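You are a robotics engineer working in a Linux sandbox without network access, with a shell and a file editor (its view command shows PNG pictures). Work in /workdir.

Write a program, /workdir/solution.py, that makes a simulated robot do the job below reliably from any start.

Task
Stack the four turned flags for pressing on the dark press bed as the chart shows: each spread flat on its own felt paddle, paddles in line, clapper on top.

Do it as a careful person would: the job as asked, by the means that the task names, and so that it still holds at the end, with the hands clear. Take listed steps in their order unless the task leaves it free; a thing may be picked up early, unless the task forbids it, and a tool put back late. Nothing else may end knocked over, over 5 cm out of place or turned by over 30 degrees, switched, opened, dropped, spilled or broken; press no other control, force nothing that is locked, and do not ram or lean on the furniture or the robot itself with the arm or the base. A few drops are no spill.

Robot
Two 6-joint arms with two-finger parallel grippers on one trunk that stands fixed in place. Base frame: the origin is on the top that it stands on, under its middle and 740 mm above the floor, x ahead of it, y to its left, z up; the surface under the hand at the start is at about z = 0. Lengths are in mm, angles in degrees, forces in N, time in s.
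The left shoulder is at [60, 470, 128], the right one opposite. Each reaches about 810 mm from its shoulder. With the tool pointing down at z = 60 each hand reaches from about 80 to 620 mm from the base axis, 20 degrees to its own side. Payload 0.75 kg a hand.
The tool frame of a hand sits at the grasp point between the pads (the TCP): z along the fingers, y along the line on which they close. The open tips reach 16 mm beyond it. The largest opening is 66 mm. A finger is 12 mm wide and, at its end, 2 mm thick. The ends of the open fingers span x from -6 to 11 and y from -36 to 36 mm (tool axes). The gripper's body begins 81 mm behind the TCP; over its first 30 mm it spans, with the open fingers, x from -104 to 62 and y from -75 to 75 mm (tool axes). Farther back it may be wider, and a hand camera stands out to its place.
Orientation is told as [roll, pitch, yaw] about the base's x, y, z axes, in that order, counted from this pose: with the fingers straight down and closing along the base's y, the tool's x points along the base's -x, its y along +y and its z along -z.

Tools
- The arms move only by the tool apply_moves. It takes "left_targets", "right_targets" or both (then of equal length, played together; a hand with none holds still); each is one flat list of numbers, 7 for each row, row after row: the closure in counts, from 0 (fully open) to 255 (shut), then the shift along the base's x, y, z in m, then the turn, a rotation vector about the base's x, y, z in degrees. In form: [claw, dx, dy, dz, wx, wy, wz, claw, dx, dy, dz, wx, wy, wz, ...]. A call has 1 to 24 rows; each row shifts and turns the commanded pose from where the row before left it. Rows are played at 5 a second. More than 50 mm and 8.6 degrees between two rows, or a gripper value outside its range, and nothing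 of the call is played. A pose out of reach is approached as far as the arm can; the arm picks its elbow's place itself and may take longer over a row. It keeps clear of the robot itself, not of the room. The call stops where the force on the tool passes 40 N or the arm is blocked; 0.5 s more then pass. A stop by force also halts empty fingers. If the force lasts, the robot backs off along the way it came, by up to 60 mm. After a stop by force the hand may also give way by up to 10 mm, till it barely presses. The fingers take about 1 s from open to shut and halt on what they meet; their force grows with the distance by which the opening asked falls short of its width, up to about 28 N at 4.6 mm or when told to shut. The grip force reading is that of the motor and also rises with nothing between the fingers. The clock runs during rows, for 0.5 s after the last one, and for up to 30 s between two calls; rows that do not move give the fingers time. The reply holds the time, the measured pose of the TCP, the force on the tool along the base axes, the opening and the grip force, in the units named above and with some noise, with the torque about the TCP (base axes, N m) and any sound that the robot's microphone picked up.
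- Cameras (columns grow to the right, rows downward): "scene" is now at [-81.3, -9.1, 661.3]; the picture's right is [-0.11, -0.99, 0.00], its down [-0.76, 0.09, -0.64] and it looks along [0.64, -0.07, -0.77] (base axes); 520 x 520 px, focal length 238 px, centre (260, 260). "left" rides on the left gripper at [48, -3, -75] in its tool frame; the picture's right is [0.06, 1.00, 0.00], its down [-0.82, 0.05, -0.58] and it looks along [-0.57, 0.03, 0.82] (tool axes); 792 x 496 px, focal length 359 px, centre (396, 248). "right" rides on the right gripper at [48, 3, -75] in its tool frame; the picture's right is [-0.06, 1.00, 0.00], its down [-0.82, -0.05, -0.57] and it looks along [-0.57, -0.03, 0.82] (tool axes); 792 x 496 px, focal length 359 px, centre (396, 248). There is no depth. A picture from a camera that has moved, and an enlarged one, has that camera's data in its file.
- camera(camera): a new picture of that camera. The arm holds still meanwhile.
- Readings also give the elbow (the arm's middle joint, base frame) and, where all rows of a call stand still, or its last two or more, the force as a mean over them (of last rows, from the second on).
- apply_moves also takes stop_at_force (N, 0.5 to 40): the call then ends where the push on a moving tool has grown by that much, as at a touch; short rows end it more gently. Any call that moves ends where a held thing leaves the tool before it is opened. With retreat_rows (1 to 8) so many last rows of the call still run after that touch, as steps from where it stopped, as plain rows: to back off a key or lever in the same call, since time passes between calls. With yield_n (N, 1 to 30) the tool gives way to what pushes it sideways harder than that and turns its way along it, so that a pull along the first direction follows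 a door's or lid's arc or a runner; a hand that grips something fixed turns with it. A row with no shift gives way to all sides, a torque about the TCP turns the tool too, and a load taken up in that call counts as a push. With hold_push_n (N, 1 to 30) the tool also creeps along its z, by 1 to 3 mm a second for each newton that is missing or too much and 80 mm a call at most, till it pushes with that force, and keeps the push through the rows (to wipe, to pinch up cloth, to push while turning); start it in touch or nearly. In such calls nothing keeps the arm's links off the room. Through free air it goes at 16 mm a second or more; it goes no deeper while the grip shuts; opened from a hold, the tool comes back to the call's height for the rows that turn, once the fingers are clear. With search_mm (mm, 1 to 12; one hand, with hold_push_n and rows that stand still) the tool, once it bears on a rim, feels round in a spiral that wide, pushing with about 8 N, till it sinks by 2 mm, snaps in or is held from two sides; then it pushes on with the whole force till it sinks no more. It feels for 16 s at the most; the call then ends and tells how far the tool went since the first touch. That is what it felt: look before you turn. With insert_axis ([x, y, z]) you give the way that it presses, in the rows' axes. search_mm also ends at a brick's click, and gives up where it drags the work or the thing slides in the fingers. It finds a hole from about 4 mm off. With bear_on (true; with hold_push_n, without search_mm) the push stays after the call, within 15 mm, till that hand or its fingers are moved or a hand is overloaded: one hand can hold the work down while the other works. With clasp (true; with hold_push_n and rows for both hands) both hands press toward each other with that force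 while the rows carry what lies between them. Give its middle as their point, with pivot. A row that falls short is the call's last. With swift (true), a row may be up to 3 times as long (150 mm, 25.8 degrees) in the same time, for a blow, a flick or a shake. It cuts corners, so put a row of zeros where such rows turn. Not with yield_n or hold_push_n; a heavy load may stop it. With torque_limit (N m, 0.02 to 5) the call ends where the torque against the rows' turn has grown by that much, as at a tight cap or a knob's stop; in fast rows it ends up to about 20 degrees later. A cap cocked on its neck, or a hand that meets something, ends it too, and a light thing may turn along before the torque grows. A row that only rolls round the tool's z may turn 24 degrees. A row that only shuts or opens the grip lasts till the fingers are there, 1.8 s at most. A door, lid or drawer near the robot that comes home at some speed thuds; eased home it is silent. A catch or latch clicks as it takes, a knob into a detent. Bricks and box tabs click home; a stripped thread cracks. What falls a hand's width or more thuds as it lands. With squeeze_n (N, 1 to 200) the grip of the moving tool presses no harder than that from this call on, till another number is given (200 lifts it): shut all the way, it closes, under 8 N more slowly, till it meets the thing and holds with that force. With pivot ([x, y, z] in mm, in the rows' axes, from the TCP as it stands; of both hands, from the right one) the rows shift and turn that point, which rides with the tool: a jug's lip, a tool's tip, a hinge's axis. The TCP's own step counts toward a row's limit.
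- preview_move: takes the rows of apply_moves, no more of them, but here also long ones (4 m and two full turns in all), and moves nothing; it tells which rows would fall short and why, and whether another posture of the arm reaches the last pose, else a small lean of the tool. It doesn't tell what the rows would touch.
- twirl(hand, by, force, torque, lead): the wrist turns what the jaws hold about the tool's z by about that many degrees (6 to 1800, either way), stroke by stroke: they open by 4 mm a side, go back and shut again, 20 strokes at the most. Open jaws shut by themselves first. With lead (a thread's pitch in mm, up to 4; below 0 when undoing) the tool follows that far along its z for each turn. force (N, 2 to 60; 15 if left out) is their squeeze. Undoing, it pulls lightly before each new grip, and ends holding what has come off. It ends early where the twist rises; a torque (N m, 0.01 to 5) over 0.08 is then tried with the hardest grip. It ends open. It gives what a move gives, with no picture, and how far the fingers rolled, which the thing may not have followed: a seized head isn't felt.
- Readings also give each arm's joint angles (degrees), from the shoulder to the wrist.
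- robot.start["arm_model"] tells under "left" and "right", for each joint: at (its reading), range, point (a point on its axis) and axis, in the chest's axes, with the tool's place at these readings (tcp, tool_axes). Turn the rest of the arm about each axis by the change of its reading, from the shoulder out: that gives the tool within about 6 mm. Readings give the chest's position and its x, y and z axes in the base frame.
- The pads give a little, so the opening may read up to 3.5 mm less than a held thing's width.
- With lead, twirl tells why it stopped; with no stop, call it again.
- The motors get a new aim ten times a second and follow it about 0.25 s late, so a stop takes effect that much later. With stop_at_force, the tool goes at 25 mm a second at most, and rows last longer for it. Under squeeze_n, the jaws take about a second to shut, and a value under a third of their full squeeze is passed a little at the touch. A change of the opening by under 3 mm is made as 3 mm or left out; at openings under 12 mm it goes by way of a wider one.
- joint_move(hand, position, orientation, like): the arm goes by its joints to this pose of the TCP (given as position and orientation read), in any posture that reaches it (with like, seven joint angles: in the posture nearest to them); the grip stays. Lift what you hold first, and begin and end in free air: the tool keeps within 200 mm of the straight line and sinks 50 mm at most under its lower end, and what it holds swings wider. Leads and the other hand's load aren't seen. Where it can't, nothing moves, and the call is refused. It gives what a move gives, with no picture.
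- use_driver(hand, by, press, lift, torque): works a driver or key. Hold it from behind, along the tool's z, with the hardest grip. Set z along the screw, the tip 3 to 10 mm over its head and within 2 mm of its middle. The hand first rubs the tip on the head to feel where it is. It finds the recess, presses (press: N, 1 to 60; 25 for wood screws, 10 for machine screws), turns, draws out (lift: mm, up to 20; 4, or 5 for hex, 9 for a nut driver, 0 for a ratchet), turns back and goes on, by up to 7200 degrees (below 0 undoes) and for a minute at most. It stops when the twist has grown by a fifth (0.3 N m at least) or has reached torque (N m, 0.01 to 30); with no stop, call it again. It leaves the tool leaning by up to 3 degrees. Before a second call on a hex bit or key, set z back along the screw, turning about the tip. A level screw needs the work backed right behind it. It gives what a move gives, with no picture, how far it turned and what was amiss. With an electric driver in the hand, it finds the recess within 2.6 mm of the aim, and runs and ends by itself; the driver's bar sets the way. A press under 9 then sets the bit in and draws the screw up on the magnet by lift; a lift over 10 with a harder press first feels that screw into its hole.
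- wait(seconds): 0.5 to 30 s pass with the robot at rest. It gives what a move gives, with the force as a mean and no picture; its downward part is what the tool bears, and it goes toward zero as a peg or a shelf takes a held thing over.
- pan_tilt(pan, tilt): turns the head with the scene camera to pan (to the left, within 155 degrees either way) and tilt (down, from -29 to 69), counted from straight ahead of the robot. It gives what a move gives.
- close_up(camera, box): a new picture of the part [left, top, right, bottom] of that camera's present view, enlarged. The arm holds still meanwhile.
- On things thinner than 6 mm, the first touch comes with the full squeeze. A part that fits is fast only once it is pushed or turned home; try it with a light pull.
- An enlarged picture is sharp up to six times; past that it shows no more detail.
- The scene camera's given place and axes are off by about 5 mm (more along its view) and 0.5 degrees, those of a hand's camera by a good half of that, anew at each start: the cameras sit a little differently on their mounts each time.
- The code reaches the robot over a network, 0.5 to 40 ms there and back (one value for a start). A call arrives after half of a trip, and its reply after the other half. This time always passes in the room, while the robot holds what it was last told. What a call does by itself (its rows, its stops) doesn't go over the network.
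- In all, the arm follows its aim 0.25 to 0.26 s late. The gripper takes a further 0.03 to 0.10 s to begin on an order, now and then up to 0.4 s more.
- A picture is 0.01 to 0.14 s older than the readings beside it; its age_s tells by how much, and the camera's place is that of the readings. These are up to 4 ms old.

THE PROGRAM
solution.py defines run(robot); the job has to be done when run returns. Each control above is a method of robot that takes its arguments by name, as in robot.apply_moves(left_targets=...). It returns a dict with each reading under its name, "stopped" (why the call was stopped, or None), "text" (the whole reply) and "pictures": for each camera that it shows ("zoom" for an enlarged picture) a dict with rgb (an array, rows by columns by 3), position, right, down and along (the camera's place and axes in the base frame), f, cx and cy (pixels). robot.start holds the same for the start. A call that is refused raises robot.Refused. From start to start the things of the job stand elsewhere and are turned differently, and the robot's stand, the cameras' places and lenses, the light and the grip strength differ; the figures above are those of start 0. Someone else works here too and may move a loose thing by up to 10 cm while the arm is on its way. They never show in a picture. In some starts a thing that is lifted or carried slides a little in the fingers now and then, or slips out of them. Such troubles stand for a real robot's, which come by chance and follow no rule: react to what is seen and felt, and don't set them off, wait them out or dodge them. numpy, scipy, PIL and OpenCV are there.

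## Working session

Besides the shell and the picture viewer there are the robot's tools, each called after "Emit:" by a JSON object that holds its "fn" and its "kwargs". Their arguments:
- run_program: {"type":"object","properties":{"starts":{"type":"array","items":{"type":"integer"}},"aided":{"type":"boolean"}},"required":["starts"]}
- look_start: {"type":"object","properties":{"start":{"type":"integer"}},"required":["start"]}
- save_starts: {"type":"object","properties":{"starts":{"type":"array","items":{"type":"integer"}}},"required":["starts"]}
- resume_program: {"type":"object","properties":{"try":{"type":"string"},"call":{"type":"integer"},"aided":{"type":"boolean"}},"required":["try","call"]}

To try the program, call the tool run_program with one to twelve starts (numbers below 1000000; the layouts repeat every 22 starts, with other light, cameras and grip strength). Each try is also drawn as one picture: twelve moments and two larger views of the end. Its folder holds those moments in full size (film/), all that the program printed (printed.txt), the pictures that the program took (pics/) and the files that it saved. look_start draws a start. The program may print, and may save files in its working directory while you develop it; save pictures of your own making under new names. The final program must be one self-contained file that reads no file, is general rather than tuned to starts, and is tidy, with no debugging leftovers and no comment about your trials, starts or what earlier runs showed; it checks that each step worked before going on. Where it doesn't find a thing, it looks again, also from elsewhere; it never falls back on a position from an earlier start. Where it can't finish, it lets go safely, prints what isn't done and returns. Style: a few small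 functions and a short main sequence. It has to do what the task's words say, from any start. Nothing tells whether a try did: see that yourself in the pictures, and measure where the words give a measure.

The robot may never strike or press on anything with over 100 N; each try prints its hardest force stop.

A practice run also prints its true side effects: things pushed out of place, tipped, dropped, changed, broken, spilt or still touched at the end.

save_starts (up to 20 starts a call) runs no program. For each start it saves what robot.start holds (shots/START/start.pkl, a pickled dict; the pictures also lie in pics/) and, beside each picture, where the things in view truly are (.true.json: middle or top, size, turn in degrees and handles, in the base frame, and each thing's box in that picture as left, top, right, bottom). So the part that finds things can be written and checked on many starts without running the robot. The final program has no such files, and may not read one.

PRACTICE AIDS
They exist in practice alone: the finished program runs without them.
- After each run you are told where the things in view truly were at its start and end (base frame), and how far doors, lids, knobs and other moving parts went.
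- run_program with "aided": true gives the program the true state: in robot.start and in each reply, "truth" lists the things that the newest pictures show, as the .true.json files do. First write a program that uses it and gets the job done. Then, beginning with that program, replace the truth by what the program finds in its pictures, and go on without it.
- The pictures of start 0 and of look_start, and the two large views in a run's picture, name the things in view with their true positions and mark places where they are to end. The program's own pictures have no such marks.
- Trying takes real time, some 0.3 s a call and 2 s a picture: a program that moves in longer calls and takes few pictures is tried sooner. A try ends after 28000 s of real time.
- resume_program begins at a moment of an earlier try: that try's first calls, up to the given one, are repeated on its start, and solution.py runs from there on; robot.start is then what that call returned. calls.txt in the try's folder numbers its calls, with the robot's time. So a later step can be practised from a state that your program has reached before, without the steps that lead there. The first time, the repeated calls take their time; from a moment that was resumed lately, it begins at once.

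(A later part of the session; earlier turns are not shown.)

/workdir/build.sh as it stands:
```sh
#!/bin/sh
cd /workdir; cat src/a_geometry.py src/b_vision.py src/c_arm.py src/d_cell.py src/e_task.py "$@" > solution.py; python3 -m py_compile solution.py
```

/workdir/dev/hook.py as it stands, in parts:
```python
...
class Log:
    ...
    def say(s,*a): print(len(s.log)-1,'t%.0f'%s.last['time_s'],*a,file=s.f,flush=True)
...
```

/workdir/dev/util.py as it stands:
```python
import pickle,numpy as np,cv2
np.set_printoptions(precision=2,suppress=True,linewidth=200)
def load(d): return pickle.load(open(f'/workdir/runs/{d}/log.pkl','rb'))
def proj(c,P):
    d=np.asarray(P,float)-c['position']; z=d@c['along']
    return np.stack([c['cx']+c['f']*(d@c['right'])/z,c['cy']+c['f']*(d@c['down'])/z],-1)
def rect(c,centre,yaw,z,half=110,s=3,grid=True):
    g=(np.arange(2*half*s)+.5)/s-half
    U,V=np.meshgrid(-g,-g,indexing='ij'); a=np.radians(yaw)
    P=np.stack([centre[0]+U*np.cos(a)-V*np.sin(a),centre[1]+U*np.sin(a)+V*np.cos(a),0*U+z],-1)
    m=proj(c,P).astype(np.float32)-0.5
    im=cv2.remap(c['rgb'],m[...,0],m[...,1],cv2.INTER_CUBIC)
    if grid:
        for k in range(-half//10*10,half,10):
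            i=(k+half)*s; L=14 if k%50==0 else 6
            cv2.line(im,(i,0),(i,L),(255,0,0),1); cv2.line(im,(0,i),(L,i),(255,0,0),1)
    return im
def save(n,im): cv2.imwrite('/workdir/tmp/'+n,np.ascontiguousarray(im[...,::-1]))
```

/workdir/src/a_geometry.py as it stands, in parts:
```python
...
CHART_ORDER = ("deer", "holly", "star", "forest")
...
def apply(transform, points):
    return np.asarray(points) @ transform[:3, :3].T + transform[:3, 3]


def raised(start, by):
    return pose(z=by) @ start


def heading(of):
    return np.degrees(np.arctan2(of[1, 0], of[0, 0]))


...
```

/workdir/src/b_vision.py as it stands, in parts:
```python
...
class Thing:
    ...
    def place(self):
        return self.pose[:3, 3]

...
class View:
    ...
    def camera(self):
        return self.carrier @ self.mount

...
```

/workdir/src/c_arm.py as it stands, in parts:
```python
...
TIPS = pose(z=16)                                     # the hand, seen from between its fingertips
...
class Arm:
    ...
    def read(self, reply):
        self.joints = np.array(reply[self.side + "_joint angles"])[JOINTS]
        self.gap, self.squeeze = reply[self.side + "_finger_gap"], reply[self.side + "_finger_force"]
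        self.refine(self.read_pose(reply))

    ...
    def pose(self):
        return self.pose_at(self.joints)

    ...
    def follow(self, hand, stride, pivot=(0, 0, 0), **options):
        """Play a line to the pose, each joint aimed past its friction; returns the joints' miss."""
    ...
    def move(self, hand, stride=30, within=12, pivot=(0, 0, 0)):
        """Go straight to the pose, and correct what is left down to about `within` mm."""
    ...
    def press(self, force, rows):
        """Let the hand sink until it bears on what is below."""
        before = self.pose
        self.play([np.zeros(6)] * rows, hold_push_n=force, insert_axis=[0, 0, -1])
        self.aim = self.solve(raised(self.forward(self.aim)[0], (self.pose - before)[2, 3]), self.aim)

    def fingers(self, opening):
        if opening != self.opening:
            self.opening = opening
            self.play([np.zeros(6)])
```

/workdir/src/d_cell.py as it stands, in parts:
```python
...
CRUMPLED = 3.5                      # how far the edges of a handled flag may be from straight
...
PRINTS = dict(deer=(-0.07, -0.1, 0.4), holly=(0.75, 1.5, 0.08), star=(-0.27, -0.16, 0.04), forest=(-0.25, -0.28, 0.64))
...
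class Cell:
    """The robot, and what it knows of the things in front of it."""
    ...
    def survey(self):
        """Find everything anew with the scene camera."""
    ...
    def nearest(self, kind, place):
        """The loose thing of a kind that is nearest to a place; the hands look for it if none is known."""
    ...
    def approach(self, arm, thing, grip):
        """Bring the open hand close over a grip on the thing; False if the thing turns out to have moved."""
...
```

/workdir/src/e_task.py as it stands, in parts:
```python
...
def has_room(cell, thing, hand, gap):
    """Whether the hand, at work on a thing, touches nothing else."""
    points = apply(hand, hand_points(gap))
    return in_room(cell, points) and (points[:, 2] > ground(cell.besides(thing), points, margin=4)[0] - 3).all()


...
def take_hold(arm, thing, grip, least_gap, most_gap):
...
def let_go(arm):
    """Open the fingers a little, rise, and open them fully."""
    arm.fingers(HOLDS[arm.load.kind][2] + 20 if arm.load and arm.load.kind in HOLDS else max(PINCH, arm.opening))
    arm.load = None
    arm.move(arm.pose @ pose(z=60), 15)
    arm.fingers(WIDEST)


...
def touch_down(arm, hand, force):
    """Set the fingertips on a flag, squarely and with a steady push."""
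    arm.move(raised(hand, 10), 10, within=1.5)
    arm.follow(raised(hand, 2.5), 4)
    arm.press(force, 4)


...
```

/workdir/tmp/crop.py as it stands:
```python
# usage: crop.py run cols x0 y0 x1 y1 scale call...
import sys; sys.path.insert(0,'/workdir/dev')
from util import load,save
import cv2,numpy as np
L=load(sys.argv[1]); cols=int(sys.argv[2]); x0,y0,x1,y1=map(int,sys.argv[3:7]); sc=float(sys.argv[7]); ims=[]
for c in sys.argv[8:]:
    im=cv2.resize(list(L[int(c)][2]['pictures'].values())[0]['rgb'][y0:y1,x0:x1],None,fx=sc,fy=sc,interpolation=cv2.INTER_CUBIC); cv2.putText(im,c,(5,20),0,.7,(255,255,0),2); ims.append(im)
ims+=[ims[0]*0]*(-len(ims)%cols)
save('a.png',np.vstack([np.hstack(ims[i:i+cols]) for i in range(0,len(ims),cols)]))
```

```bash
cd /workdir; cat > tmp/hang.py <<'E'
exec(open('/workdir/tmp/common.py').read())
import pickle
for run_ in sys.argv[1:]:
    L=load(run_); K=pickle.load(open(f'/workdir/runs/{run_}/looks.pkl','rb')); print(run_); prev=None
    for k in K:
        if k['target'] is None: continue
        kind,p,_,_=k['things'][k['target']]
        if kind not in PRINTS: continue
        T=[t for t in L[k['call']][2]['truth'] if kind in t['name']]
        if not T: continue
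        C=np.array(T[0]['own_corners'][:3])
        if k['gap']>60: off=p[:3,3]-C.mean(0); off[2]=0; prev=None; continue
        if prev: continue
        prev=1; H=k['carrier']@pose(z=-16,yaw=-90); C=apply(inv(H),C+off); b=C[1]-C[0]; m=C[:2].mean(0)
        print(k['call'],kind,'gap %.1f'%k['gap'],C.round().astype(int).tolist(),'base yaw %.0f'%np.degrees(np.arctan2(-b[0],b[1])),'tip yaw %.0f'%np.degrees(np.arctan2(-C[2,1],-C[2,0])))
E
python tmp/hang.py 020_start9 021_start9 022_start9 022_start12 022_start5; python tmp/crop.py 022_start12 4 200 0 600 260 0.98 60 77 160 179 85 168 188 209
```

```text
020_start9
40 deer gap 1.6 [[22, -29, 6], [24, 33, 4], [-51, -5, -39]] base yaw -2 tip yaw 5
021_start9
40 deer gap 1.6 [[28, -20, 11], [29, 25, 3], [-61, 5, -15]] base yaw -1 tip yaw -5
85 holly gap 0.8 [[38, -34, -136], [33, 41, -136], [-63, -3, -137]] base yaw 4 tip yaw 3
112 holly gap 1.8 [[14, -35, -19], [10, 36, -21], [-20, 2, -65]] base yaw 3 tip yaw -5
132 holly gap 1.8 [[7, -36, 10], [30, 23, -22], [-40, -34, -49]] base yaw -21 tip yaw 40
153 holly gap 2.9 [[16, -29, 11], [17, 36, -3], [-60, -14, -22]] base yaw -1 tip yaw 13
224 star gap 1.8 [[16, -35, 2], [27, 26, -14], [-48, -6, -40]] base yaw -10 tip yaw 8
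289 forest gap 1.6 [[14, -42, -12], [32, 23, 8], [-52, 12, -18]] base yaw -15 tip yaw -13
310 forest gap 1.9 [[33, -26, -12], [19, 42, -3], [-45, 5, -29]] base yaw 12 tip yaw -7
022_start9
66 deer gap 1.8 [[13, -35, 2], [27, 29, 5], [-53, -5, -37]] base yaw -12 tip yaw 6
85 deer gap 1.9 [[27, -19, -4], [38, 18, 0], [-53, 2, -28]] base yaw -17 tip yaw -2
159 holly gap 3.4 [[16, -37, -21], [15, 34, -19], [-31, -3, -64]] base yaw 1 tip yaw 5
022_start12
77 deer gap 1.9 [[22, -25, 6], [8, 33, 7], [-46, -18, -47]] base yaw 14 tip yaw 22
117 deer gap 1.5 [[22, -24, 13], [27, 31, 5], [-56, 2, -39]] base yaw -5 tip yaw -2
160 holly gap 1.9 [[25, -29, -3], [9, 29, 16], [-49, -11, -40]] base yaw 15 tip yaw 13
179 holly gap 1.7 [[32, -17, 7], [6, 33, 10], [-61, -9, -11]] base yaw 28 tip yaw 8
200 holly gap 1.7 [[23, -20, 9], [11, 34, 5], [-63, 4, -13]] base yaw 12 tip yaw -4
022_start5
154 deer gap 1.1 [[30, -24, -28], [16, 36, 6], [-40, 35, -46]] base yaw 13 tip yaw -41
196 holly gap 1.6 [[21, -32, 5], [11, 33, 4], [-53, -20, -36]] base yaw 9 tip yaw 21
310 star gap 1.6 [[15, -33, 4], [23, 25, 6], [-48, 17, -40]] base yaw -7 tip yaw -20Traceback (most recent call last):
  File "/workdir/tmp/crop.py", line 7, in <module>
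    im=cv2.resize(list(L[int(c)][2]['pictures'].values())[0]['rgb'][y0:y1,x0:x1],None,fx=sc,fy=sc,interpolation=cv2.INTER_CUBIC); cv2.putText(im,c,(5,20),0,.7,(255,255,0),2); ims.append(im)
                  ~~~~~~~~~~~~~~~~~~~~~~~~~~~~~~~~~~~~~~~^^^
IndexError: list index out of range
```

View /workdir/tmp/a.png

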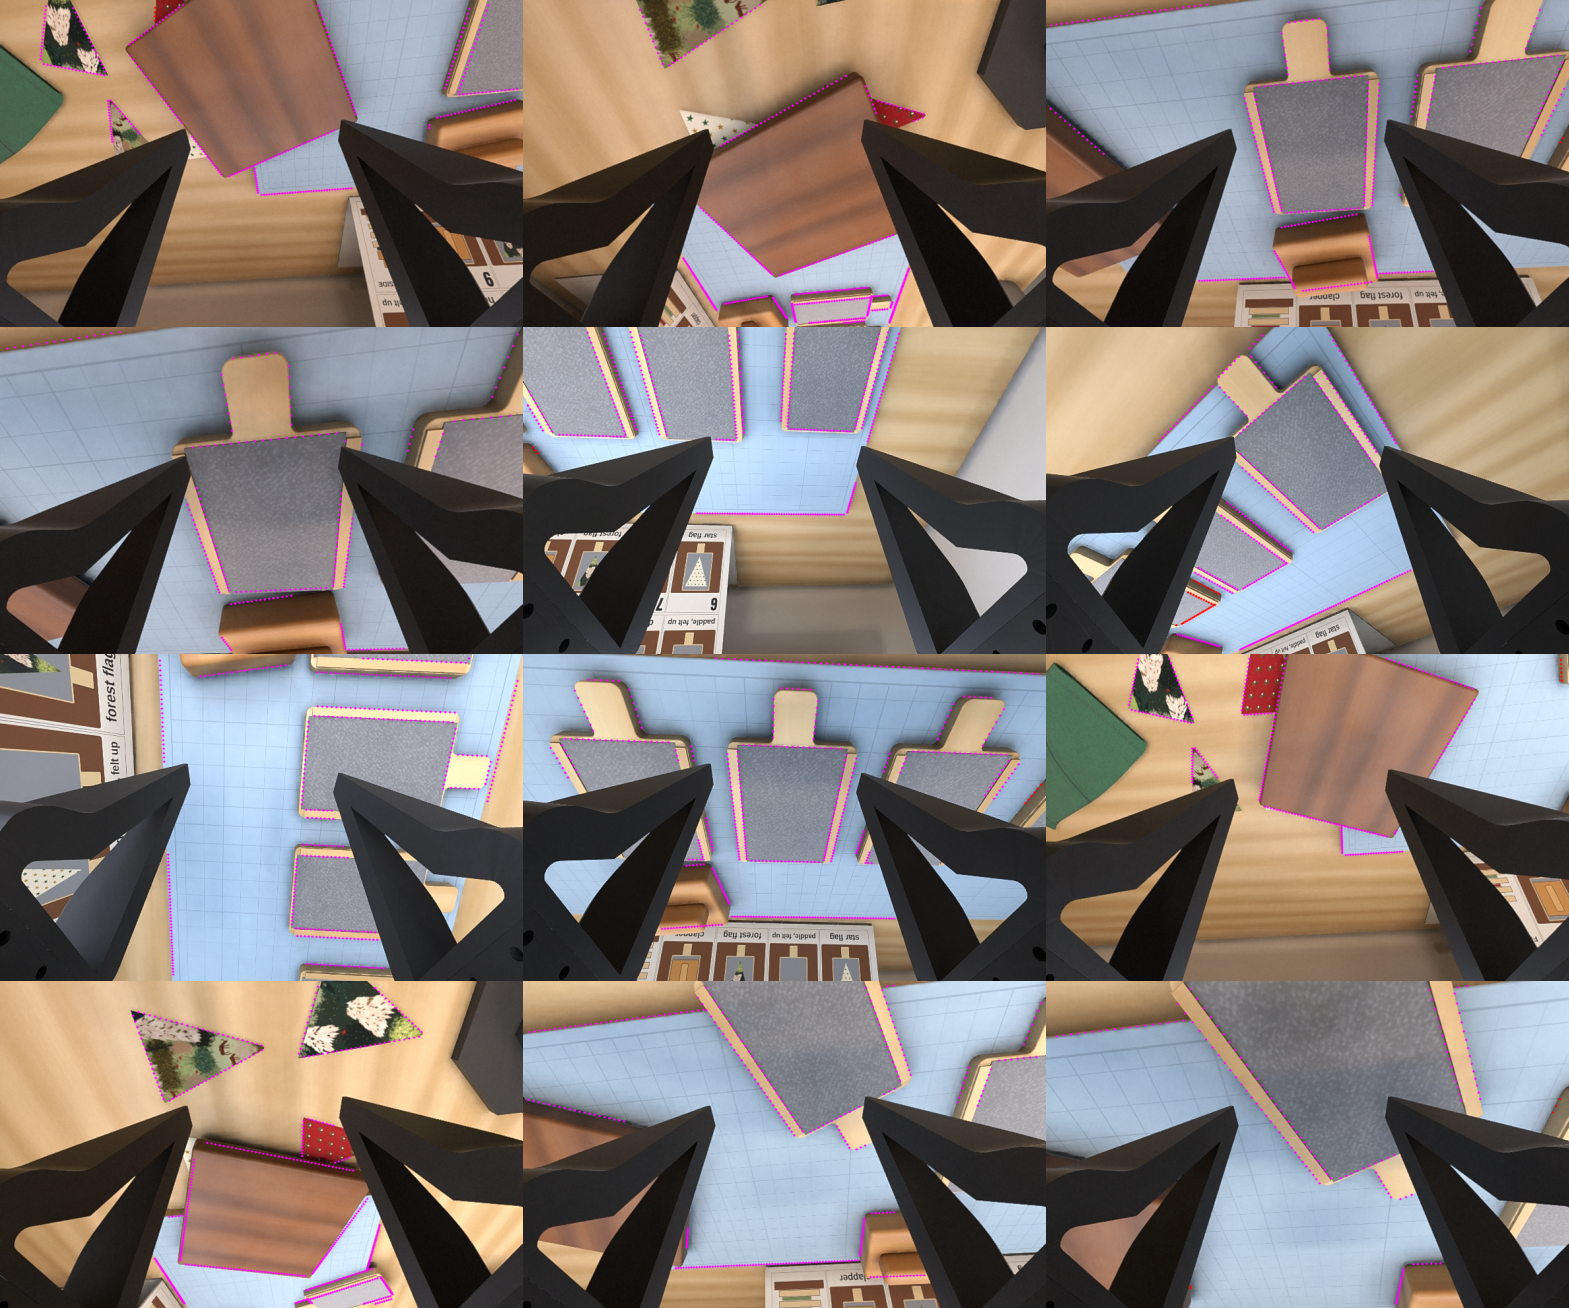

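```bash
cd /workdir; cat > dev/e9.py <<'E'
BEDS=[(326,-260),(315,-247),(378,-262),(325,-221),(321,-222),(357,-235),(319,-247),(312,-238)]
CONF=[(22,8,5),(30,4,5),(30,10,5),(38,2,5),(30,4,2.5),(22,4,2.5),(16,10,4),(38,8,3)]
def corners(name,ref,off):
    LOG.camera(camera='right'); O=[t for t in LOG.T if t.kind==name]
    if not O: return None,0
    return apply(inv(ref),np.array(O[0].raw['own_corners'][:3])+off),O[0].raw['lies_open']
def desc(C,o):
    if C is None: return '?'
    b=C[1]-C[0]; m=C[:2].mean(0); d=m-C[2]
    return 'z%s by %.0f ay %.0f len %.0f mid%s %s'%(C[:,2].round().astype(int),np.degrees(np.arctan2(-b[0],b[1])),np.degrees(np.arctan2(d[1],d[0])),norm(d[:2]),C.mean(0)[:2].round().astype(int),o)
def _run(robot):
    b=[t for t in LOG.T if t.kind=='bed'][0].place[:2]; n=int(np.argmin(norm(np.array(BEDS)-b,axis=1)))
    cell=Cell(robot); cell.survey(); arm=cell.right
    for rnd in range(2):
      for i,name in enumerate(CHART_ORDER):
        c=(n*4+i+n//2)%8; op,x,force=CONF[c]
        try:
            flag=cell.nearest(name,np.zeros(3)); grip=pose(x,yaw=90)@TIPS
            if not has_room(cell,flag,flag.pose@grip,op): continue
            cell.approach(arm,flag,grip); off=flag.place-[t for t in LOG.T if t.kind==name][0].place; off[2]=0; goal=flag.pose
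            arm.fingers(op); touch_down(arm,flag.pose@grip,force); arm.opening=0; t0=LOG.last['time_s']; arm.press(force,5); T=LOG.last['time_s']-t0
            take_hold(arm,flag,grip,-1,19); arm.move(raised(arm.pose,65),15); g=(arm.gap,arm.squeeze)
            h=desc(*corners(name,arm.pose@pose(z=-16,yaw=-90),off))
            arm.move(goal@pose(-30,0,65)@arm.grip,15); arm.move(goal@pose(6,0,20)@arm.grip,8,within=2.5); arm.follow(raised(goal,2)@arm.grip,4)
            arm.fingers(op); let_go(arm)
            LOG.say('RES',rnd,c,CONF[c],name[:2],'T%.0f'%T,g,'|',h,'|',desc(*corners(name,goal,off)))
            O=[t for t in LOG.T if t.kind==name][0]; flag.pose=pose(*(O.place+off)[:2],0,heading(O.pose)); flag.give=CRUMPLED
        except Trouble as e: LOG.say('RES',rnd,c,name,e); let_go(arm)
E
./build.sh dev/hook.py dev/e9.py
```

```text
(no output)
```

Emit:
{"fn": "run_program", "kwargs": {"starts": [24,25,29,30,31,32,33,34], "aided": true}}

```text
start 24: the program ran to its end; ended at 176 s after 136 calls; force stops 2, the hardest at 62 N; side effects: none; picture: runs/023_start24/film.png
truly, at the start (base frame, mm): felt paddle middle [210.0, -53.0, 19.0], turned 84.0 degrees; felt paddle middle [281.0, 72.0, 19.0], turned -91.0 degrees; felt paddle middle [258.0, 206.0, 19.0], turned -77.0 degrees; felt paddle middle [218.0, 374.0, 19.0], turned -81.0 degrees; turned deer flag middle [394.0, -505.0, 1.0], its own corners [[420.0, -543.0, 1.0], [420.0, -467.0, 1.0], [320.0, -505.0, 1.0], [320.0, -505.0, 1.0]], 100% lying open; turned holly flag middle [267.0, -396.0, 1.0], its own corners [[291.0, -435.0, 1.0], [294.0, -360.0, 1.0], [193.0, -393.0, 0.0], [193.0, -393.0, 0.0]], 100% lying open; turned star flag middle [395.0, -394.0, 1.0],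 its own corners [[422.0, -432.0, 1.0], [420.0, -356.0, 1.0], [322.0, -394.0, 0.0], [322.0, -394.0, 0.0]], 100% lying open; turned forest flag middle [259.0, -521.0, 1.0], its own corners [[272.0, -565.0, 1.0], [295.0, -493.0, 1.0], [189.0, -500.0, 0.0], [189.0, -500.0, 0.0]], 100% lying open; wooden clapper middle [445.0, 3.0, 40.0], turned -1.0 degrees; dark press bed middle [326.0, -260.0, 24.0], turned 49.0 degrees
truly, at the end (base frame, mm): felt paddle middle [210.0, -53.0, 19.0], turned 84.0 degrees; felt paddle middle [281.0, 72.0, 19.0], turned -91.0 degrees; felt paddle middle [258.0, 206.0, 19.0], turned -77.0 degrees; felt paddle middle [218.0, 374.0, 19.0], turned -81.0 degrees; turned deer flag middle [403.0, -500.0, 4.0], its own corners [[432.0, -528.0, 15.0], [423.0, -467.0, 17.0], [332.0, -504.0, 1.0], [332.0, -504.0, 1.0]], 100% lying open; turned holly flag middle [274.0, -396.0, 2.0], its own corners [[297.0, -434.0, 1.0], [300.0, -359.0, 1.0], [204.0, -394.0, 0.0], [204.0, -394.0, 0.0]], 100% lying open; turned star flag middle [396.0, -392.0, 4.0], its own corners [[421.0, -420.0, 5.0], [425.0, -363.0, 0.0], [333.0, -396.0, 1.0], [333.0, -396.0, 1.0]], 92% lying open; turned forest flag middle [263.0, -521.0, 2.0], its own corners [[276.0, -563.0, 1.0], [296.0, -491.0, 1.0], [196.0, -502.0, 0.0], [196.0, -502.0, 0.0]], 100% lying open; wooden clapper middle [445.0, 3.0, 40.0], turned -1.0 degrees; dark press bed middle [326.0, -260.0, 24.0], turned 49.0 degrees; green t-shirt middle [206.0, -820.0, 2.0], its own corners (two of the hem, then the upper outer ends) [[-25.0, -653.0, 2.0], [-25.0, -986.0, 2.0], [321.0, -1072.0, 3.0], [321.0, -568.0, 3.0]], the middle of its top edge [409.0, -820.0, 2.0], 100% lying open

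start 25: the program ran to its end; ended at 198 s after 152 calls; force stops 1, the hardest at 42 N; side effects: none; picture: runs/023_start25/film.png
truly, at the start (base frame, mm): felt paddle middle [286.0, -42.0, 19.0], turned -91.0 degrees; felt paddle middle [287.0, 88.0, 19.0], turned -91.0 degrees; felt paddle middle [228.0, 219.0, 19.0], turned 83.0 degrees; felt paddle middle [247.0, 400.0, 19.0], turned 5.0 degrees; turned deer flag middle [394.0, -505.0, 1.0], its own corners [[420.0, -543.0, 1.0], [420.0, -467.0, 1.0], [320.0, -505.0, 1.0], [320.0, -505.0, 1.0]], 100% lying open; turned holly flag middle [267.0, -396.0, 1.0], its own corners [[291.0, -435.0, 1.0], [294.0, -360.0, 1.0], [193.0, -393.0, 0.0], [193.0, -393.0, 0.0]], 100% lying open; turned star flag middle [395.0, -394.0, 1.0], its own corners [[422.0, -432.0, 1.0], [420.0, -356.0, 1.0], [322.0, -394.0, 0.0], [322.0, -394.0, 0.0]], 100% lying open; turned forest flag middle [259.0, -521.0, 1.0], its own corners [[272.0, -565.0, 1.0], [295.0, -493.0, 1.0], [189.0, -500.0, 0.0], [189.0, -500.0, 0.0]], 100% lying open; wooden clapper middle [451.0, 116.0, 40.0], turned 83.0 degrees; dark press bed middle [315.0, -247.0, 24.0], turned 14.0 degrees; blue project board middle [347.0, 53.0, 6.0], turned -91.0 degrees; pressing chart middle [625.0, 50.0, 133.0], turned -90.0 degrees
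truly, at the end (base frame, mm): felt paddle middle [286.0, -42.0, 19.0], turned -91.0 degrees; felt paddle middle [287.0, 88.0, 19.0], turned -91.0 degrees; felt paddle middle [228.0, 219.0, 19.0], turned 83.0 degrees; felt paddle middle [247.0, 400.0, 19.0], turned 5.0 degrees; turned deer flag middle [400.0, -503.0, 3.0], its own corners [[424.0, -540.0, 1.0], [423.0, -466.0, 1.0], [334.0, -503.0, 6.0], [334.0, -503.0, 6.0]], 100% lying open; turned holly flag middle [267.0, -398.0, 4.0], its own corners [[292.0, -431.0, 0.0], [293.0, -366.0, 0.0], [200.0, -397.0, 2.0], [200.0, -397.0, 2.0]], 100% lying open; turned star flag middle [402.0, -392.0, 1.0], its own corners [[418.0, -433.0, 1.0], [433.0, -359.0, 1.0], [332.0, -381.0, 0.0], [332.0, -381.0, 0.0]], 100% lying open; turned forest flag middle [261.0, -522.0, 2.0], its own corners [[273.0, -565.0, 1.0], [296.0, -495.0, 1.0], [195.0, -502.0, 0.0], [195.0, -502.0, 0.0]], 100% lying open; wooden clapper middle [451.0, 116.0, 40.0], turned 83.0 degrees; dark press bed middle [315.0, -247.0, 24.0], turned 14.0 degrees; green t-shirt middle [206.0, -820.0, 2.0], its own corners (two of the hem, then the upper outer ends) [[-25.0, -653.0, 2.0], [-25.0, -986.0, 2.0], [321.0, -1072.0, 3.0], [321.0, -568.0, 3.0]], the middle of its top edge [409.0, -820.0, 2.0], 100% lying open

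start 29: the program ran to its end; ended at 126 s after 107 calls; force stops 1, the hardest at 41 N; side effects: none; picture: runs/023_start29/film.png
truly, at the start (base frame, mm): felt paddle middle [232.0, -32.0, 19.0], turned 89.0 degrees; felt paddle middle [277.0, 101.0, 19.0], turned -89.0 degrees; felt paddle middle [206.0, 231.0, 19.0], turned 95.0 degrees; felt paddle middle [267.0, 418.0, 19.0], turned 96.0 degrees; turned deer flag middle [394.0, -505.0, 1.0], its own corners [[420.0, -543.0, 1.0], [420.0, -467.0, 1.0], [320.0, -505.0, 1.0], [320.0, -505.0, 1.0]], 100% lying open; turned holly flag middle [267.0, -396.0, 1.0], its own corners [[291.0, -435.0, 1.0], [294.0, -360.0, 1.0], [193.0, -393.0, 0.0], [193.0, -393.0, 0.0]], 100% lying open; turned star flag middle [395.0, -394.0, 1.0], its own corners [[422.0, -432.0, 1.0], [420.0, -356.0, 1.0], [322.0, -394.0, 0.0], [322.0, -394.0, 0.0]], 100% lying open; turned forest flag middle [259.0, -521.0, 1.0], its own corners [[272.0, -565.0, 1.0], [295.0, -493.0, 1.0], [189.0, -500.0, 0.0], [189.0, -500.0, 0.0]], 100% lying open; wooden clapper middle [440.0, 118.0, 40.0], turned 22.0 degrees; dark press bed middle [378.0, -262.0, 24.0], turned -162.0 degrees
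truly, at the end (base frame, mm): felt paddle middle [232.0, -32.0, 19.0], turned 89.0 degrees; felt paddle middle [277.0, 101.0, 19.0], turned -89.0 degrees; felt paddle middle [206.0, 231.0, 19.0], turned 95.0 degrees; felt paddle middle [267.0, 418.0, 19.0], turned 96.0 degrees; turned deer flag middle [409.0, -506.0, 2.0], its own corners [[434.0, -542.0, 1.0], [434.0, -468.0, 1.0], [339.0, -509.0, 1.0], [339.0, -509.0, 1.0]], 100% lying open; turned holly flag middle [272.0, -394.0, 2.0], its own corners [[295.0, -432.0, 1.0], [300.0, -358.0, 1.0], [201.0, -390.0, 0.0], [201.0, -390.0, 0.0]], 100% lying open; turned star flag middle [395.0, -394.0, 1.0], its own corners [[422.0, -432.0, 1.0], [420.0, -356.0, 1.0], [322.0, -394.0, 0.0], [322.0, -394.0, 0.0]], 100% lying open; turned forest flag middle [257.0, -520.0, 3.0], its own corners [[270.0, -560.0, 6.0], [292.0, -494.0, 8.0], [192.0, -500.0, 1.0], [192.0, -500.0, 1.0]], 100% lying open; wooden clapper middle [440.0, 118.0, 40.0], turned 22.0 degrees; dark press bed middle [378.0, -262.0, 24.0], turned -162.0 degrees; green t-shirt middle [206.0, -820.0, 2.0], its own corners (two of the hem, then the upper outer ends) [[-25.0, -653.0, 2.0], [-25.0, -986.0, 2.0], [321.0, -1072.0, 3.0], [321.0, -568.0, 3.0]], the middle of its top edge [409.0, -820.0, 2.0], 100% lying open

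start 30: the program ran to its end; ended at 197 s after 144 calls; force stops 0; side effects: none; picture: runs/023_start30/film.png
truly, at the start (base frame, mm): felt paddle middle [283.0, -28.0, 19.0], turned -91.0 degrees; felt paddle middle [285.0, 102.0, 19.0], turned -91.0 degrees; felt paddle middle [285.0, 256.0, 19.0], turned 100.0 degrees; felt paddle middle [217.0, 442.0, 19.0], turned 166.0 degrees; turned deer flag middle [394.0, -505.0, 1.0], its own corners [[420.0, -543.0, 1.0], [420.0, -467.0, 1.0], [320.0, -505.0, 1.0], [320.0, -505.0, 1.0]], 100% lying open; turned holly flag middle [267.0, -396.0, 1.0], its own corners [[291.0, -435.0, 1.0], [294.0, -360.0, 1.0], [193.0, -393.0, 0.0], [193.0, -393.0, 0.0]], 100% lying open; turned star flag middle [395.0, -394.0, 1.0], its own corners [[422.0, -432.0, 1.0], [420.0, -356.0, 1.0], [322.0, -394.0, 0.0], [322.0, -394.0, 0.0]], 100% lying open; turned forest flag middle [259.0, -521.0, 1.0], its own corners [[272.0, -565.0, 1.0], [295.0, -493.0, 1.0], [189.0, -500.0, 0.0], [189.0, -500.0, 0.0]], 100% lying open; wooden clapper middle [449.0, 34.0, 40.0], turned -1.0 degrees; dark press bed middle [325.0, -221.0, 24.0], turned -11.0 degrees; blue project board middle [345.0, 66.0, 6.0], turned -91.0 degrees; pressing chart middle [625.0, 50.0, 133.0], turned -90.0 degrees
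truly, at the end (base frame, mm): felt paddle middle [283.0, -28.0, 19.0], turned -91.0 degrees; felt paddle middle [285.0, 102.0, 19.0], turned -91.0 degrees; felt paddle middle [285.0, 256.0, 19.0], turned 100.0 degrees; felt paddle middle [217.0, 442.0, 19.0], turned 166.0 degrees; turned deer flag middle [392.0, -503.0, 2.0], its own corners [[417.0, -540.0, 1.0], [416.0, -465.0, 1.0], [323.0, -502.0, 1.0], [323.0, -502.0, 1.0]], 100% lying open; turned holly flag middle [271.0, -397.0, 1.0], its own corners [[296.0, -435.0, 1.0], [298.0, -360.0, 1.0], [198.0, -395.0, 0.0], [198.0, -395.0, 0.0]], 100% lying open; turned star flag middle [398.0, -393.0, 3.0], its own corners [[419.0, -428.0, 5.0], [424.0, -358.0, 1.0], [331.0, -396.0, 1.0], [331.0, -396.0, 1.0]], 100% lying open; turned forest flag middle [261.0, -517.0, 3.0], its own corners [[271.0, -555.0, 10.0], [293.0, -489.0, 0.0], [195.0, -497.0, 0.0], [195.0, -497.0, 0.0]], 100% lying open; wooden clapper middle [449.0, 34.0, 40.0], turned -1.0 degrees; dark press bed middle [325.0, -221.0, 24.0], turned -11.0 degrees; green t-shirt middle [206.0, -820.0, 2.0], its own corners (two of the hem, then the upper outer ends) [[-25.0, -653.0, 2.0], [-25.0, -986.0, 2.0], [321.0, -1072.0, 3.0], [321.0, -568.0, 3.0]], the middle of its top edge [409.0, -820.0, 2.0], 100% lying open

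start 31: the program ran to its end; ended at 211 s after 156 calls; force stops 0; side effects: none; picture: runs/023_start31/film.png
truly, at the start (base frame, mm): felt paddle middle [288.0, -34.0, 19.0], turned -90.0 degrees; felt paddle middle [287.0, 96.0, 19.0], turned -90.0 degrees; felt paddle middle [286.0, 226.0, 19.0], turned -90.0 degrees; felt paddle middle [277.0, 405.0, 19.0], turned -150.0 degrees; turned deer flag middle [394.0, -505.0, 1.0], its own corners [[420.0, -543.0, 1.0], [420.0, -467.0, 1.0], [320.0, -505.0, 1.0], [320.0, -505.0, 1.0]], 100% lying open; turned holly flag middle [267.0, -396.0, 1.0], its own corners [[291.0, -435.0, 1.0], [294.0, -360.0, 1.0], [193.0, -393.0, 0.0], [193.0, -393.0, 0.0]], 100% lying open; turned star flag middle [395.0, -394.0, 1.0], its own corners [[422.0, -432.0, 1.0], [420.0, -356.0, 1.0], [322.0, -394.0, 0.0], [322.0, -394.0, 0.0]], 100% lying open; turned forest flag middle [259.0, -521.0, 1.0], its own corners [[272.0, -565.0, 1.0], [295.0, -493.0, 1.0], [189.0, -500.0, 0.0], [189.0, -500.0, 0.0]], 100% lying open; wooden clapper middle [452.0, 32.0, 40.0], turned 0.0 degrees; dark press bed middle [321.0, -222.0, 24.0], turned 11.0 degrees; blue project board middle [347.0, 61.0, 6.0], turned -90.0 degrees
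truly, at the end (base frame, mm): felt paddle middle [288.0, -34.0, 19.0], turned -90.0 degrees; felt paddle middle [287.0, 96.0, 19.0], turned -90.0 degrees; felt paddle middle [286.0, 226.0, 19.0], turned -90.0 degrees; felt paddle middle [277.0, 405.0, 19.0], turned -150.0 degrees; turned deer flag middle [394.0, -505.0, 3.0], its own corners [[411.0, -544.0, 1.0], [421.0, -470.0, 1.0], [328.0, -506.0, 4.0], [328.0, -506.0, 4.0]], 100% lying open; turned holly flag middle [263.0, -397.0, 4.0], its own corners [[276.0, -436.0, 0.0], [291.0, -363.0, 2.0], [206.0, -393.0, 1.0], [206.0, -393.0, 1.0]], 97% lying open; turned star flag middle [404.0, -395.0, 4.0], its own corners [[422.0, -431.0, 8.0], [431.0, -360.0, 9.0], [339.0, -387.0, 1.0], [339.0, -387.0, 1.0]], 100% lying open; turned forest flag middle [263.0, -525.0, 2.0], its own corners [[274.0, -567.0, 2.0], [298.0, -499.0, 9.0], [197.0, -502.0, 0.0], [197.0, -502.0, 0.0]], 100% lying open; wooden clapper middle [452.0, 32.0, 40.0], turned 0.0 degrees; dark press bed middle [321.0, -222.0, 24.0], turned 11.0 degrees; green t-shirt middle [206.0, -820.0, 2.0], its own corners (two of the hem, then the upper outer ends) [[-25.0, -653.0, 2.0], [-25.0, -986.0, 2.0], [321.0, -1072.0, 3.0], [321.0, -568.0, 3.0]], the middle of its top edge [409.0, -820.0, 2.0], 100% lying open

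start 32: the program ran to its end; ended at 171 s after 131 calls; force stops 1, the hardest at 47 N; side effects: none; picture: runs/023_start32/film.png
truly, at the start (base frame, mm): felt paddle middle [284.0, -30.0, 19.0], turned -90.0 degrees; felt paddle middle [285.0, 100.0, 19.0], turned -90.0 degrees; felt paddle middle [286.0, 230.0, 19.0], turned -90.0 degrees; felt paddle middle [308.0, 439.0, 19.0], turned 73.0 degrees; turned deer flag middle [394.0, -505.0, 1.0], its own corners [[420.0, -543.0, 1.0], [420.0, -467.0, 1.0], [320.0, -505.0, 1.0], [320.0, -505.0, 1.0]], 100% lying open; turned holly flag middle [267.0, -396.0, 1.0], its own corners [[291.0, -435.0, 1.0], [294.0, -360.0, 1.0], [193.0, -393.0, 0.0], [193.0, -393.0, 0.0]], 100% lying open; turned star flag middle [395.0, -394.0, 1.0], its own corners [[422.0, -432.0, 1.0], [420.0, -356.0, 1.0], [322.0, -394.0, 0.0], [322.0, -394.0, 0.0]], 100% lying open; turned forest flag middle [259.0, -521.0, 1.0], its own corners [[272.0, -565.0, 1.0], [295.0, -493.0, 1.0], [189.0, -500.0, 0.0], [189.0, -500.0, 0.0]], 100% lying open; wooden clapper middle [442.0, 153.0, 40.0], turned 171.0 degrees; dark press bed middle [357.0, -235.0, 24.0], turned -106.0 degrees; blue project board middle [345.0, 64.0, 6.0], turned -90.0 degrees; pressing chart middle [624.0, 53.0, 133.0], turned -91.0 degrees
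truly, at the end (base frame, mm): felt paddle middle [284.0, -30.0, 19.0], turned -90.0 degrees; felt paddle middle [285.0, 100.0, 19.0], turned -90.0 degrees; felt paddle middle [286.0, 230.0, 19.0], turned -90.0 degrees; felt paddle middle [308.0, 439.0, 19.0], turned 73.0 degrees; turned deer flag middle [390.0, -505.0, 1.0], its own corners [[421.0, -539.0, 1.0], [413.0, -465.0, 1.0], [318.0, -514.0, 1.0], [318.0, -514.0, 1.0]], 100% lying open; turned holly flag middle [263.0, -398.0, 5.0], its own corners [[281.0, -433.0, 5.0], [290.0, -367.0, 0.0], [200.0, -397.0, 1.0], [200.0, -397.0, 1.0]], 88% lying open; turned star flag middle [405.0, -393.0, 4.0], its own corners [[430.0, -426.0, 15.0], [426.0, -358.0, 10.0], [337.0, -382.0, 1.0], [337.0, -382.0, 1.0]], 97% lying open; turned forest flag middle [264.0, -522.0, 2.0], its own corners [[278.0, -564.0, 1.0], [299.0, -493.0, 1.0], [197.0, -504.0, 0.0], [197.0, -504.0, 0.0]], 100% lying open; wooden clapper middle [442.0, 153.0, 40.0], turned 171.0 degrees; dark press bed middle [357.0, -235.0, 24.0], turned -106.0 degrees; green t-shirt middle [206.0, -820.0, 2.0], its own corners (two of the hem, then the upper outer ends) [[-25.0, -653.0, 2.0], [-25.0, -986.0, 2.0], [321.0, -1072.0, 3.0], [321.0, -568.0, 3.0]], the middle of its top edge [409.0, -820.0, 2.0], 100% lying open

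start 33: the program ran to its end; ended at 184 s after 149 calls; force stops 1, the hardest at 58 N; side effects: none; picture: runs/023_start33/film.png
truly, at the start (base frame, mm): felt paddle middle [282.0, -35.0, 19.0], turned -90.0 degrees; felt paddle middle [281.0, 95.0, 19.0], turned -90.0 degrees; felt paddle middle [280.0, 225.0, 19.0], turned -90.0 degrees; felt paddle middle [266.0, 403.0, 19.0], turned 99.0 degrees; turned deer flag middle [394.0, -505.0, 1.0], its own corners [[420.0, -543.0, 1.0], [420.0, -467.0, 1.0], [320.0, -505.0, 1.0], [320.0, -505.0, 1.0]], 100% lying open; turned holly flag middle [267.0, -396.0, 1.0], its own corners [[291.0, -435.0, 1.0], [294.0, -360.0, 1.0], [193.0, -393.0, 0.0], [193.0, -393.0, 0.0]], 100% lying open; turned star flag middle [395.0, -394.0, 1.0], its own corners [[422.0, -432.0, 1.0], [420.0, -356.0, 1.0], [322.0, -394.0, 0.0], [322.0, -394.0, 0.0]], 100% lying open; turned forest flag middle [259.0, -521.0, 1.0], its own corners [[272.0, -565.0, 1.0], [295.0, -493.0, 1.0], [189.0, -500.0, 0.0], [189.0, -500.0, 0.0]], 100% lying open; wooden clapper middle [444.0, 132.0, 40.0], turned -2.0 degrees; dark press bed middle [319.0, -247.0, 24.0], turned -101.0 degrees; blue project board middle [341.0, 60.0, 6.0], turned -90.0 degrees; pressing chart middle [625.0, 95.0, 133.0], turned -92.0 degrees
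truly, at the end (base frame, mm): felt paddle middle [282.0, -35.0, 19.0], turned -90.0 degrees; felt paddle middle [281.0, 95.0, 19.0], turned -90.0 degrees; felt paddle middle [280.0, 225.0, 19.0], turned -90.0 degrees; felt paddle middle [266.0, 403.0, 19.0], turned 99.0 degrees; turned deer flag middle [400.0, -506.0, 3.0], its own corners [[421.0, -543.0, 1.0], [420.0, -469.0, 1.0], [340.0, -505.0, 1.0], [340.0, -505.0, 1.0]], 95% lying open; turned holly flag middle [269.0, -398.0, 2.0], its own corners [[292.0, -436.0, 1.0], [296.0, -362.0, 1.0], [199.0, -398.0, 0.0], [199.0, -398.0, 0.0]], 100% lying open; turned star flag middle [379.0, -396.0, 2.0], its own corners [[403.0, -433.0, 10.0], [404.0, -360.0, 0.0], [308.0, -388.0, 1.0], [308.0, -388.0, 1.0]], 100% lying open; turned forest flag middle [250.0, -520.0, 1.0], its own corners [[268.0, -561.0, 1.0], [282.0, -487.0, 1.0], [178.0, -508.0, 0.0], [178.0, -508.0, 0.0]], 100% lying open; wooden clapper middle [444.0, 132.0, 40.0], turned -2.0 degrees; dark press bed middle [319.0, -247.0, 24.0], turned -101.0 degrees; green t-shirt middle [206.0, -820.0, 2.0], its own corners (two of the hem, then the upper outer ends) [[-25.0, -653.0, 2.0], [-25.0, -986.0, 2.0], [321.0, -1072.0, 3.0], [321.0, -568.0, 3.0]], the middle of its top edge [409.0, -820.0, 2.0], 100% lying open

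start 34: the program ran to its end; ended at 178 s after 141 calls; force stops 1, the hardest at 48 N; side effects: none; picture: runs/023_start34/film.png
truly, at the start (base frame, mm): felt paddle middle [278.0, -59.0, 19.0], turned -89.0 degrees; felt paddle middle [276.0, 71.0, 19.0], turned -89.0 degrees; felt paddle middle [273.0, 201.0, 19.0], turned -89.0 degrees; felt paddle middle [245.0, 357.0, 19.0], turned -55.0 degrees; turned deer flag middle [394.0, -505.0, 1.0], its own corners [[420.0, -543.0, 1.0], [420.0, -467.0, 1.0], [320.0, -505.0, 1.0], [320.0, -505.0, 1.0]], 100% lying open; turned holly flag middle [267.0, -396.0, 1.0], its own corners [[291.0, -435.0, 1.0], [294.0, -360.0, 1.0], [193.0, -393.0, 0.0], [193.0, -393.0, 0.0]], 100% lying open; turned star flag middle [395.0, -394.0, 1.0], its own corners [[422.0, -432.0, 1.0], [420.0, -356.0, 1.0], [322.0, -394.0, 0.0], [322.0, -394.0, 0.0]], 100% lying open; turned forest flag middle [259.0, -521.0, 1.0], its own corners [[272.0, -565.0, 1.0], [295.0, -493.0, 1.0], [189.0, -500.0, 0.0], [189.0, -500.0, 0.0]], 100% lying open; wooden clapper middle [433.0, 91.0, 40.0], turned 85.0 degrees; dark press bed middle [312.0, -238.0, 24.0], turned -89.0 degrees; blue project board middle [336.0, 37.0, 6.0], turned -89.0 degrees; pressing chart middle [627.0, 69.0, 133.0], turned -90.0 degrees
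truly, at the end (base frame, mm): felt paddle middle [278.0, -59.0, 19.0], turned -89.0 degrees; felt paddle middle [276.0, 71.0, 19.0], turned -89.0 degrees; felt paddle middle [273.0, 201.0, 19.0], turned -89.0 degrees; felt paddle middle [245.0, 357.0, 19.0], turned -55.0 degrees; turned deer flag middle [396.0, -505.0, 3.0], its own corners [[423.0, -539.0, 1.0], [412.0, -468.0, 4.0], [331.0, -494.0, 1.0], [331.0, -494.0, 1.0]], 100% lying open; turned holly flag middle [272.0, -398.0, 4.0], its own corners [[282.0, -436.0, 11.0], [306.0, -369.0, 1.0], [206.0, -400.0, 0.0], [206.0, -400.0, 0.0]], 100% lying open; turned star flag middle [399.0, -395.0, 4.0], its own corners [[426.0, -428.0, 11.0], [422.0, -359.0, 6.0], [334.0, -398.0, 7.0], [334.0, -398.0, 7.0]], 100% lying open; turned forest flag middle [264.0, -521.0, 2.0], its own corners [[277.0, -564.0, 1.0], [299.0, -493.0, 1.0], [197.0, -501.0, 0.0], [197.0, -501.0, 0.0]], 100% lying open; wooden clapper middle [433.0, 91.0, 40.0], turned 85.0 degrees; dark press bed middle [312.0, -238.0, 24.0], turned -89.0 degrees; green t-shirt middle [206.0, -820.0, 2.0], its own corners (two of the hem, then the upper outer ends) [[-25.0, -653.0, 2.0], [-25.0, -986.0, 2.0], [321.0, -1072.0, 3.0], [321.0, -568.0, 3.0]], the middle of its top edge [409.0, -820.0, 2.0], 100% lying open
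```

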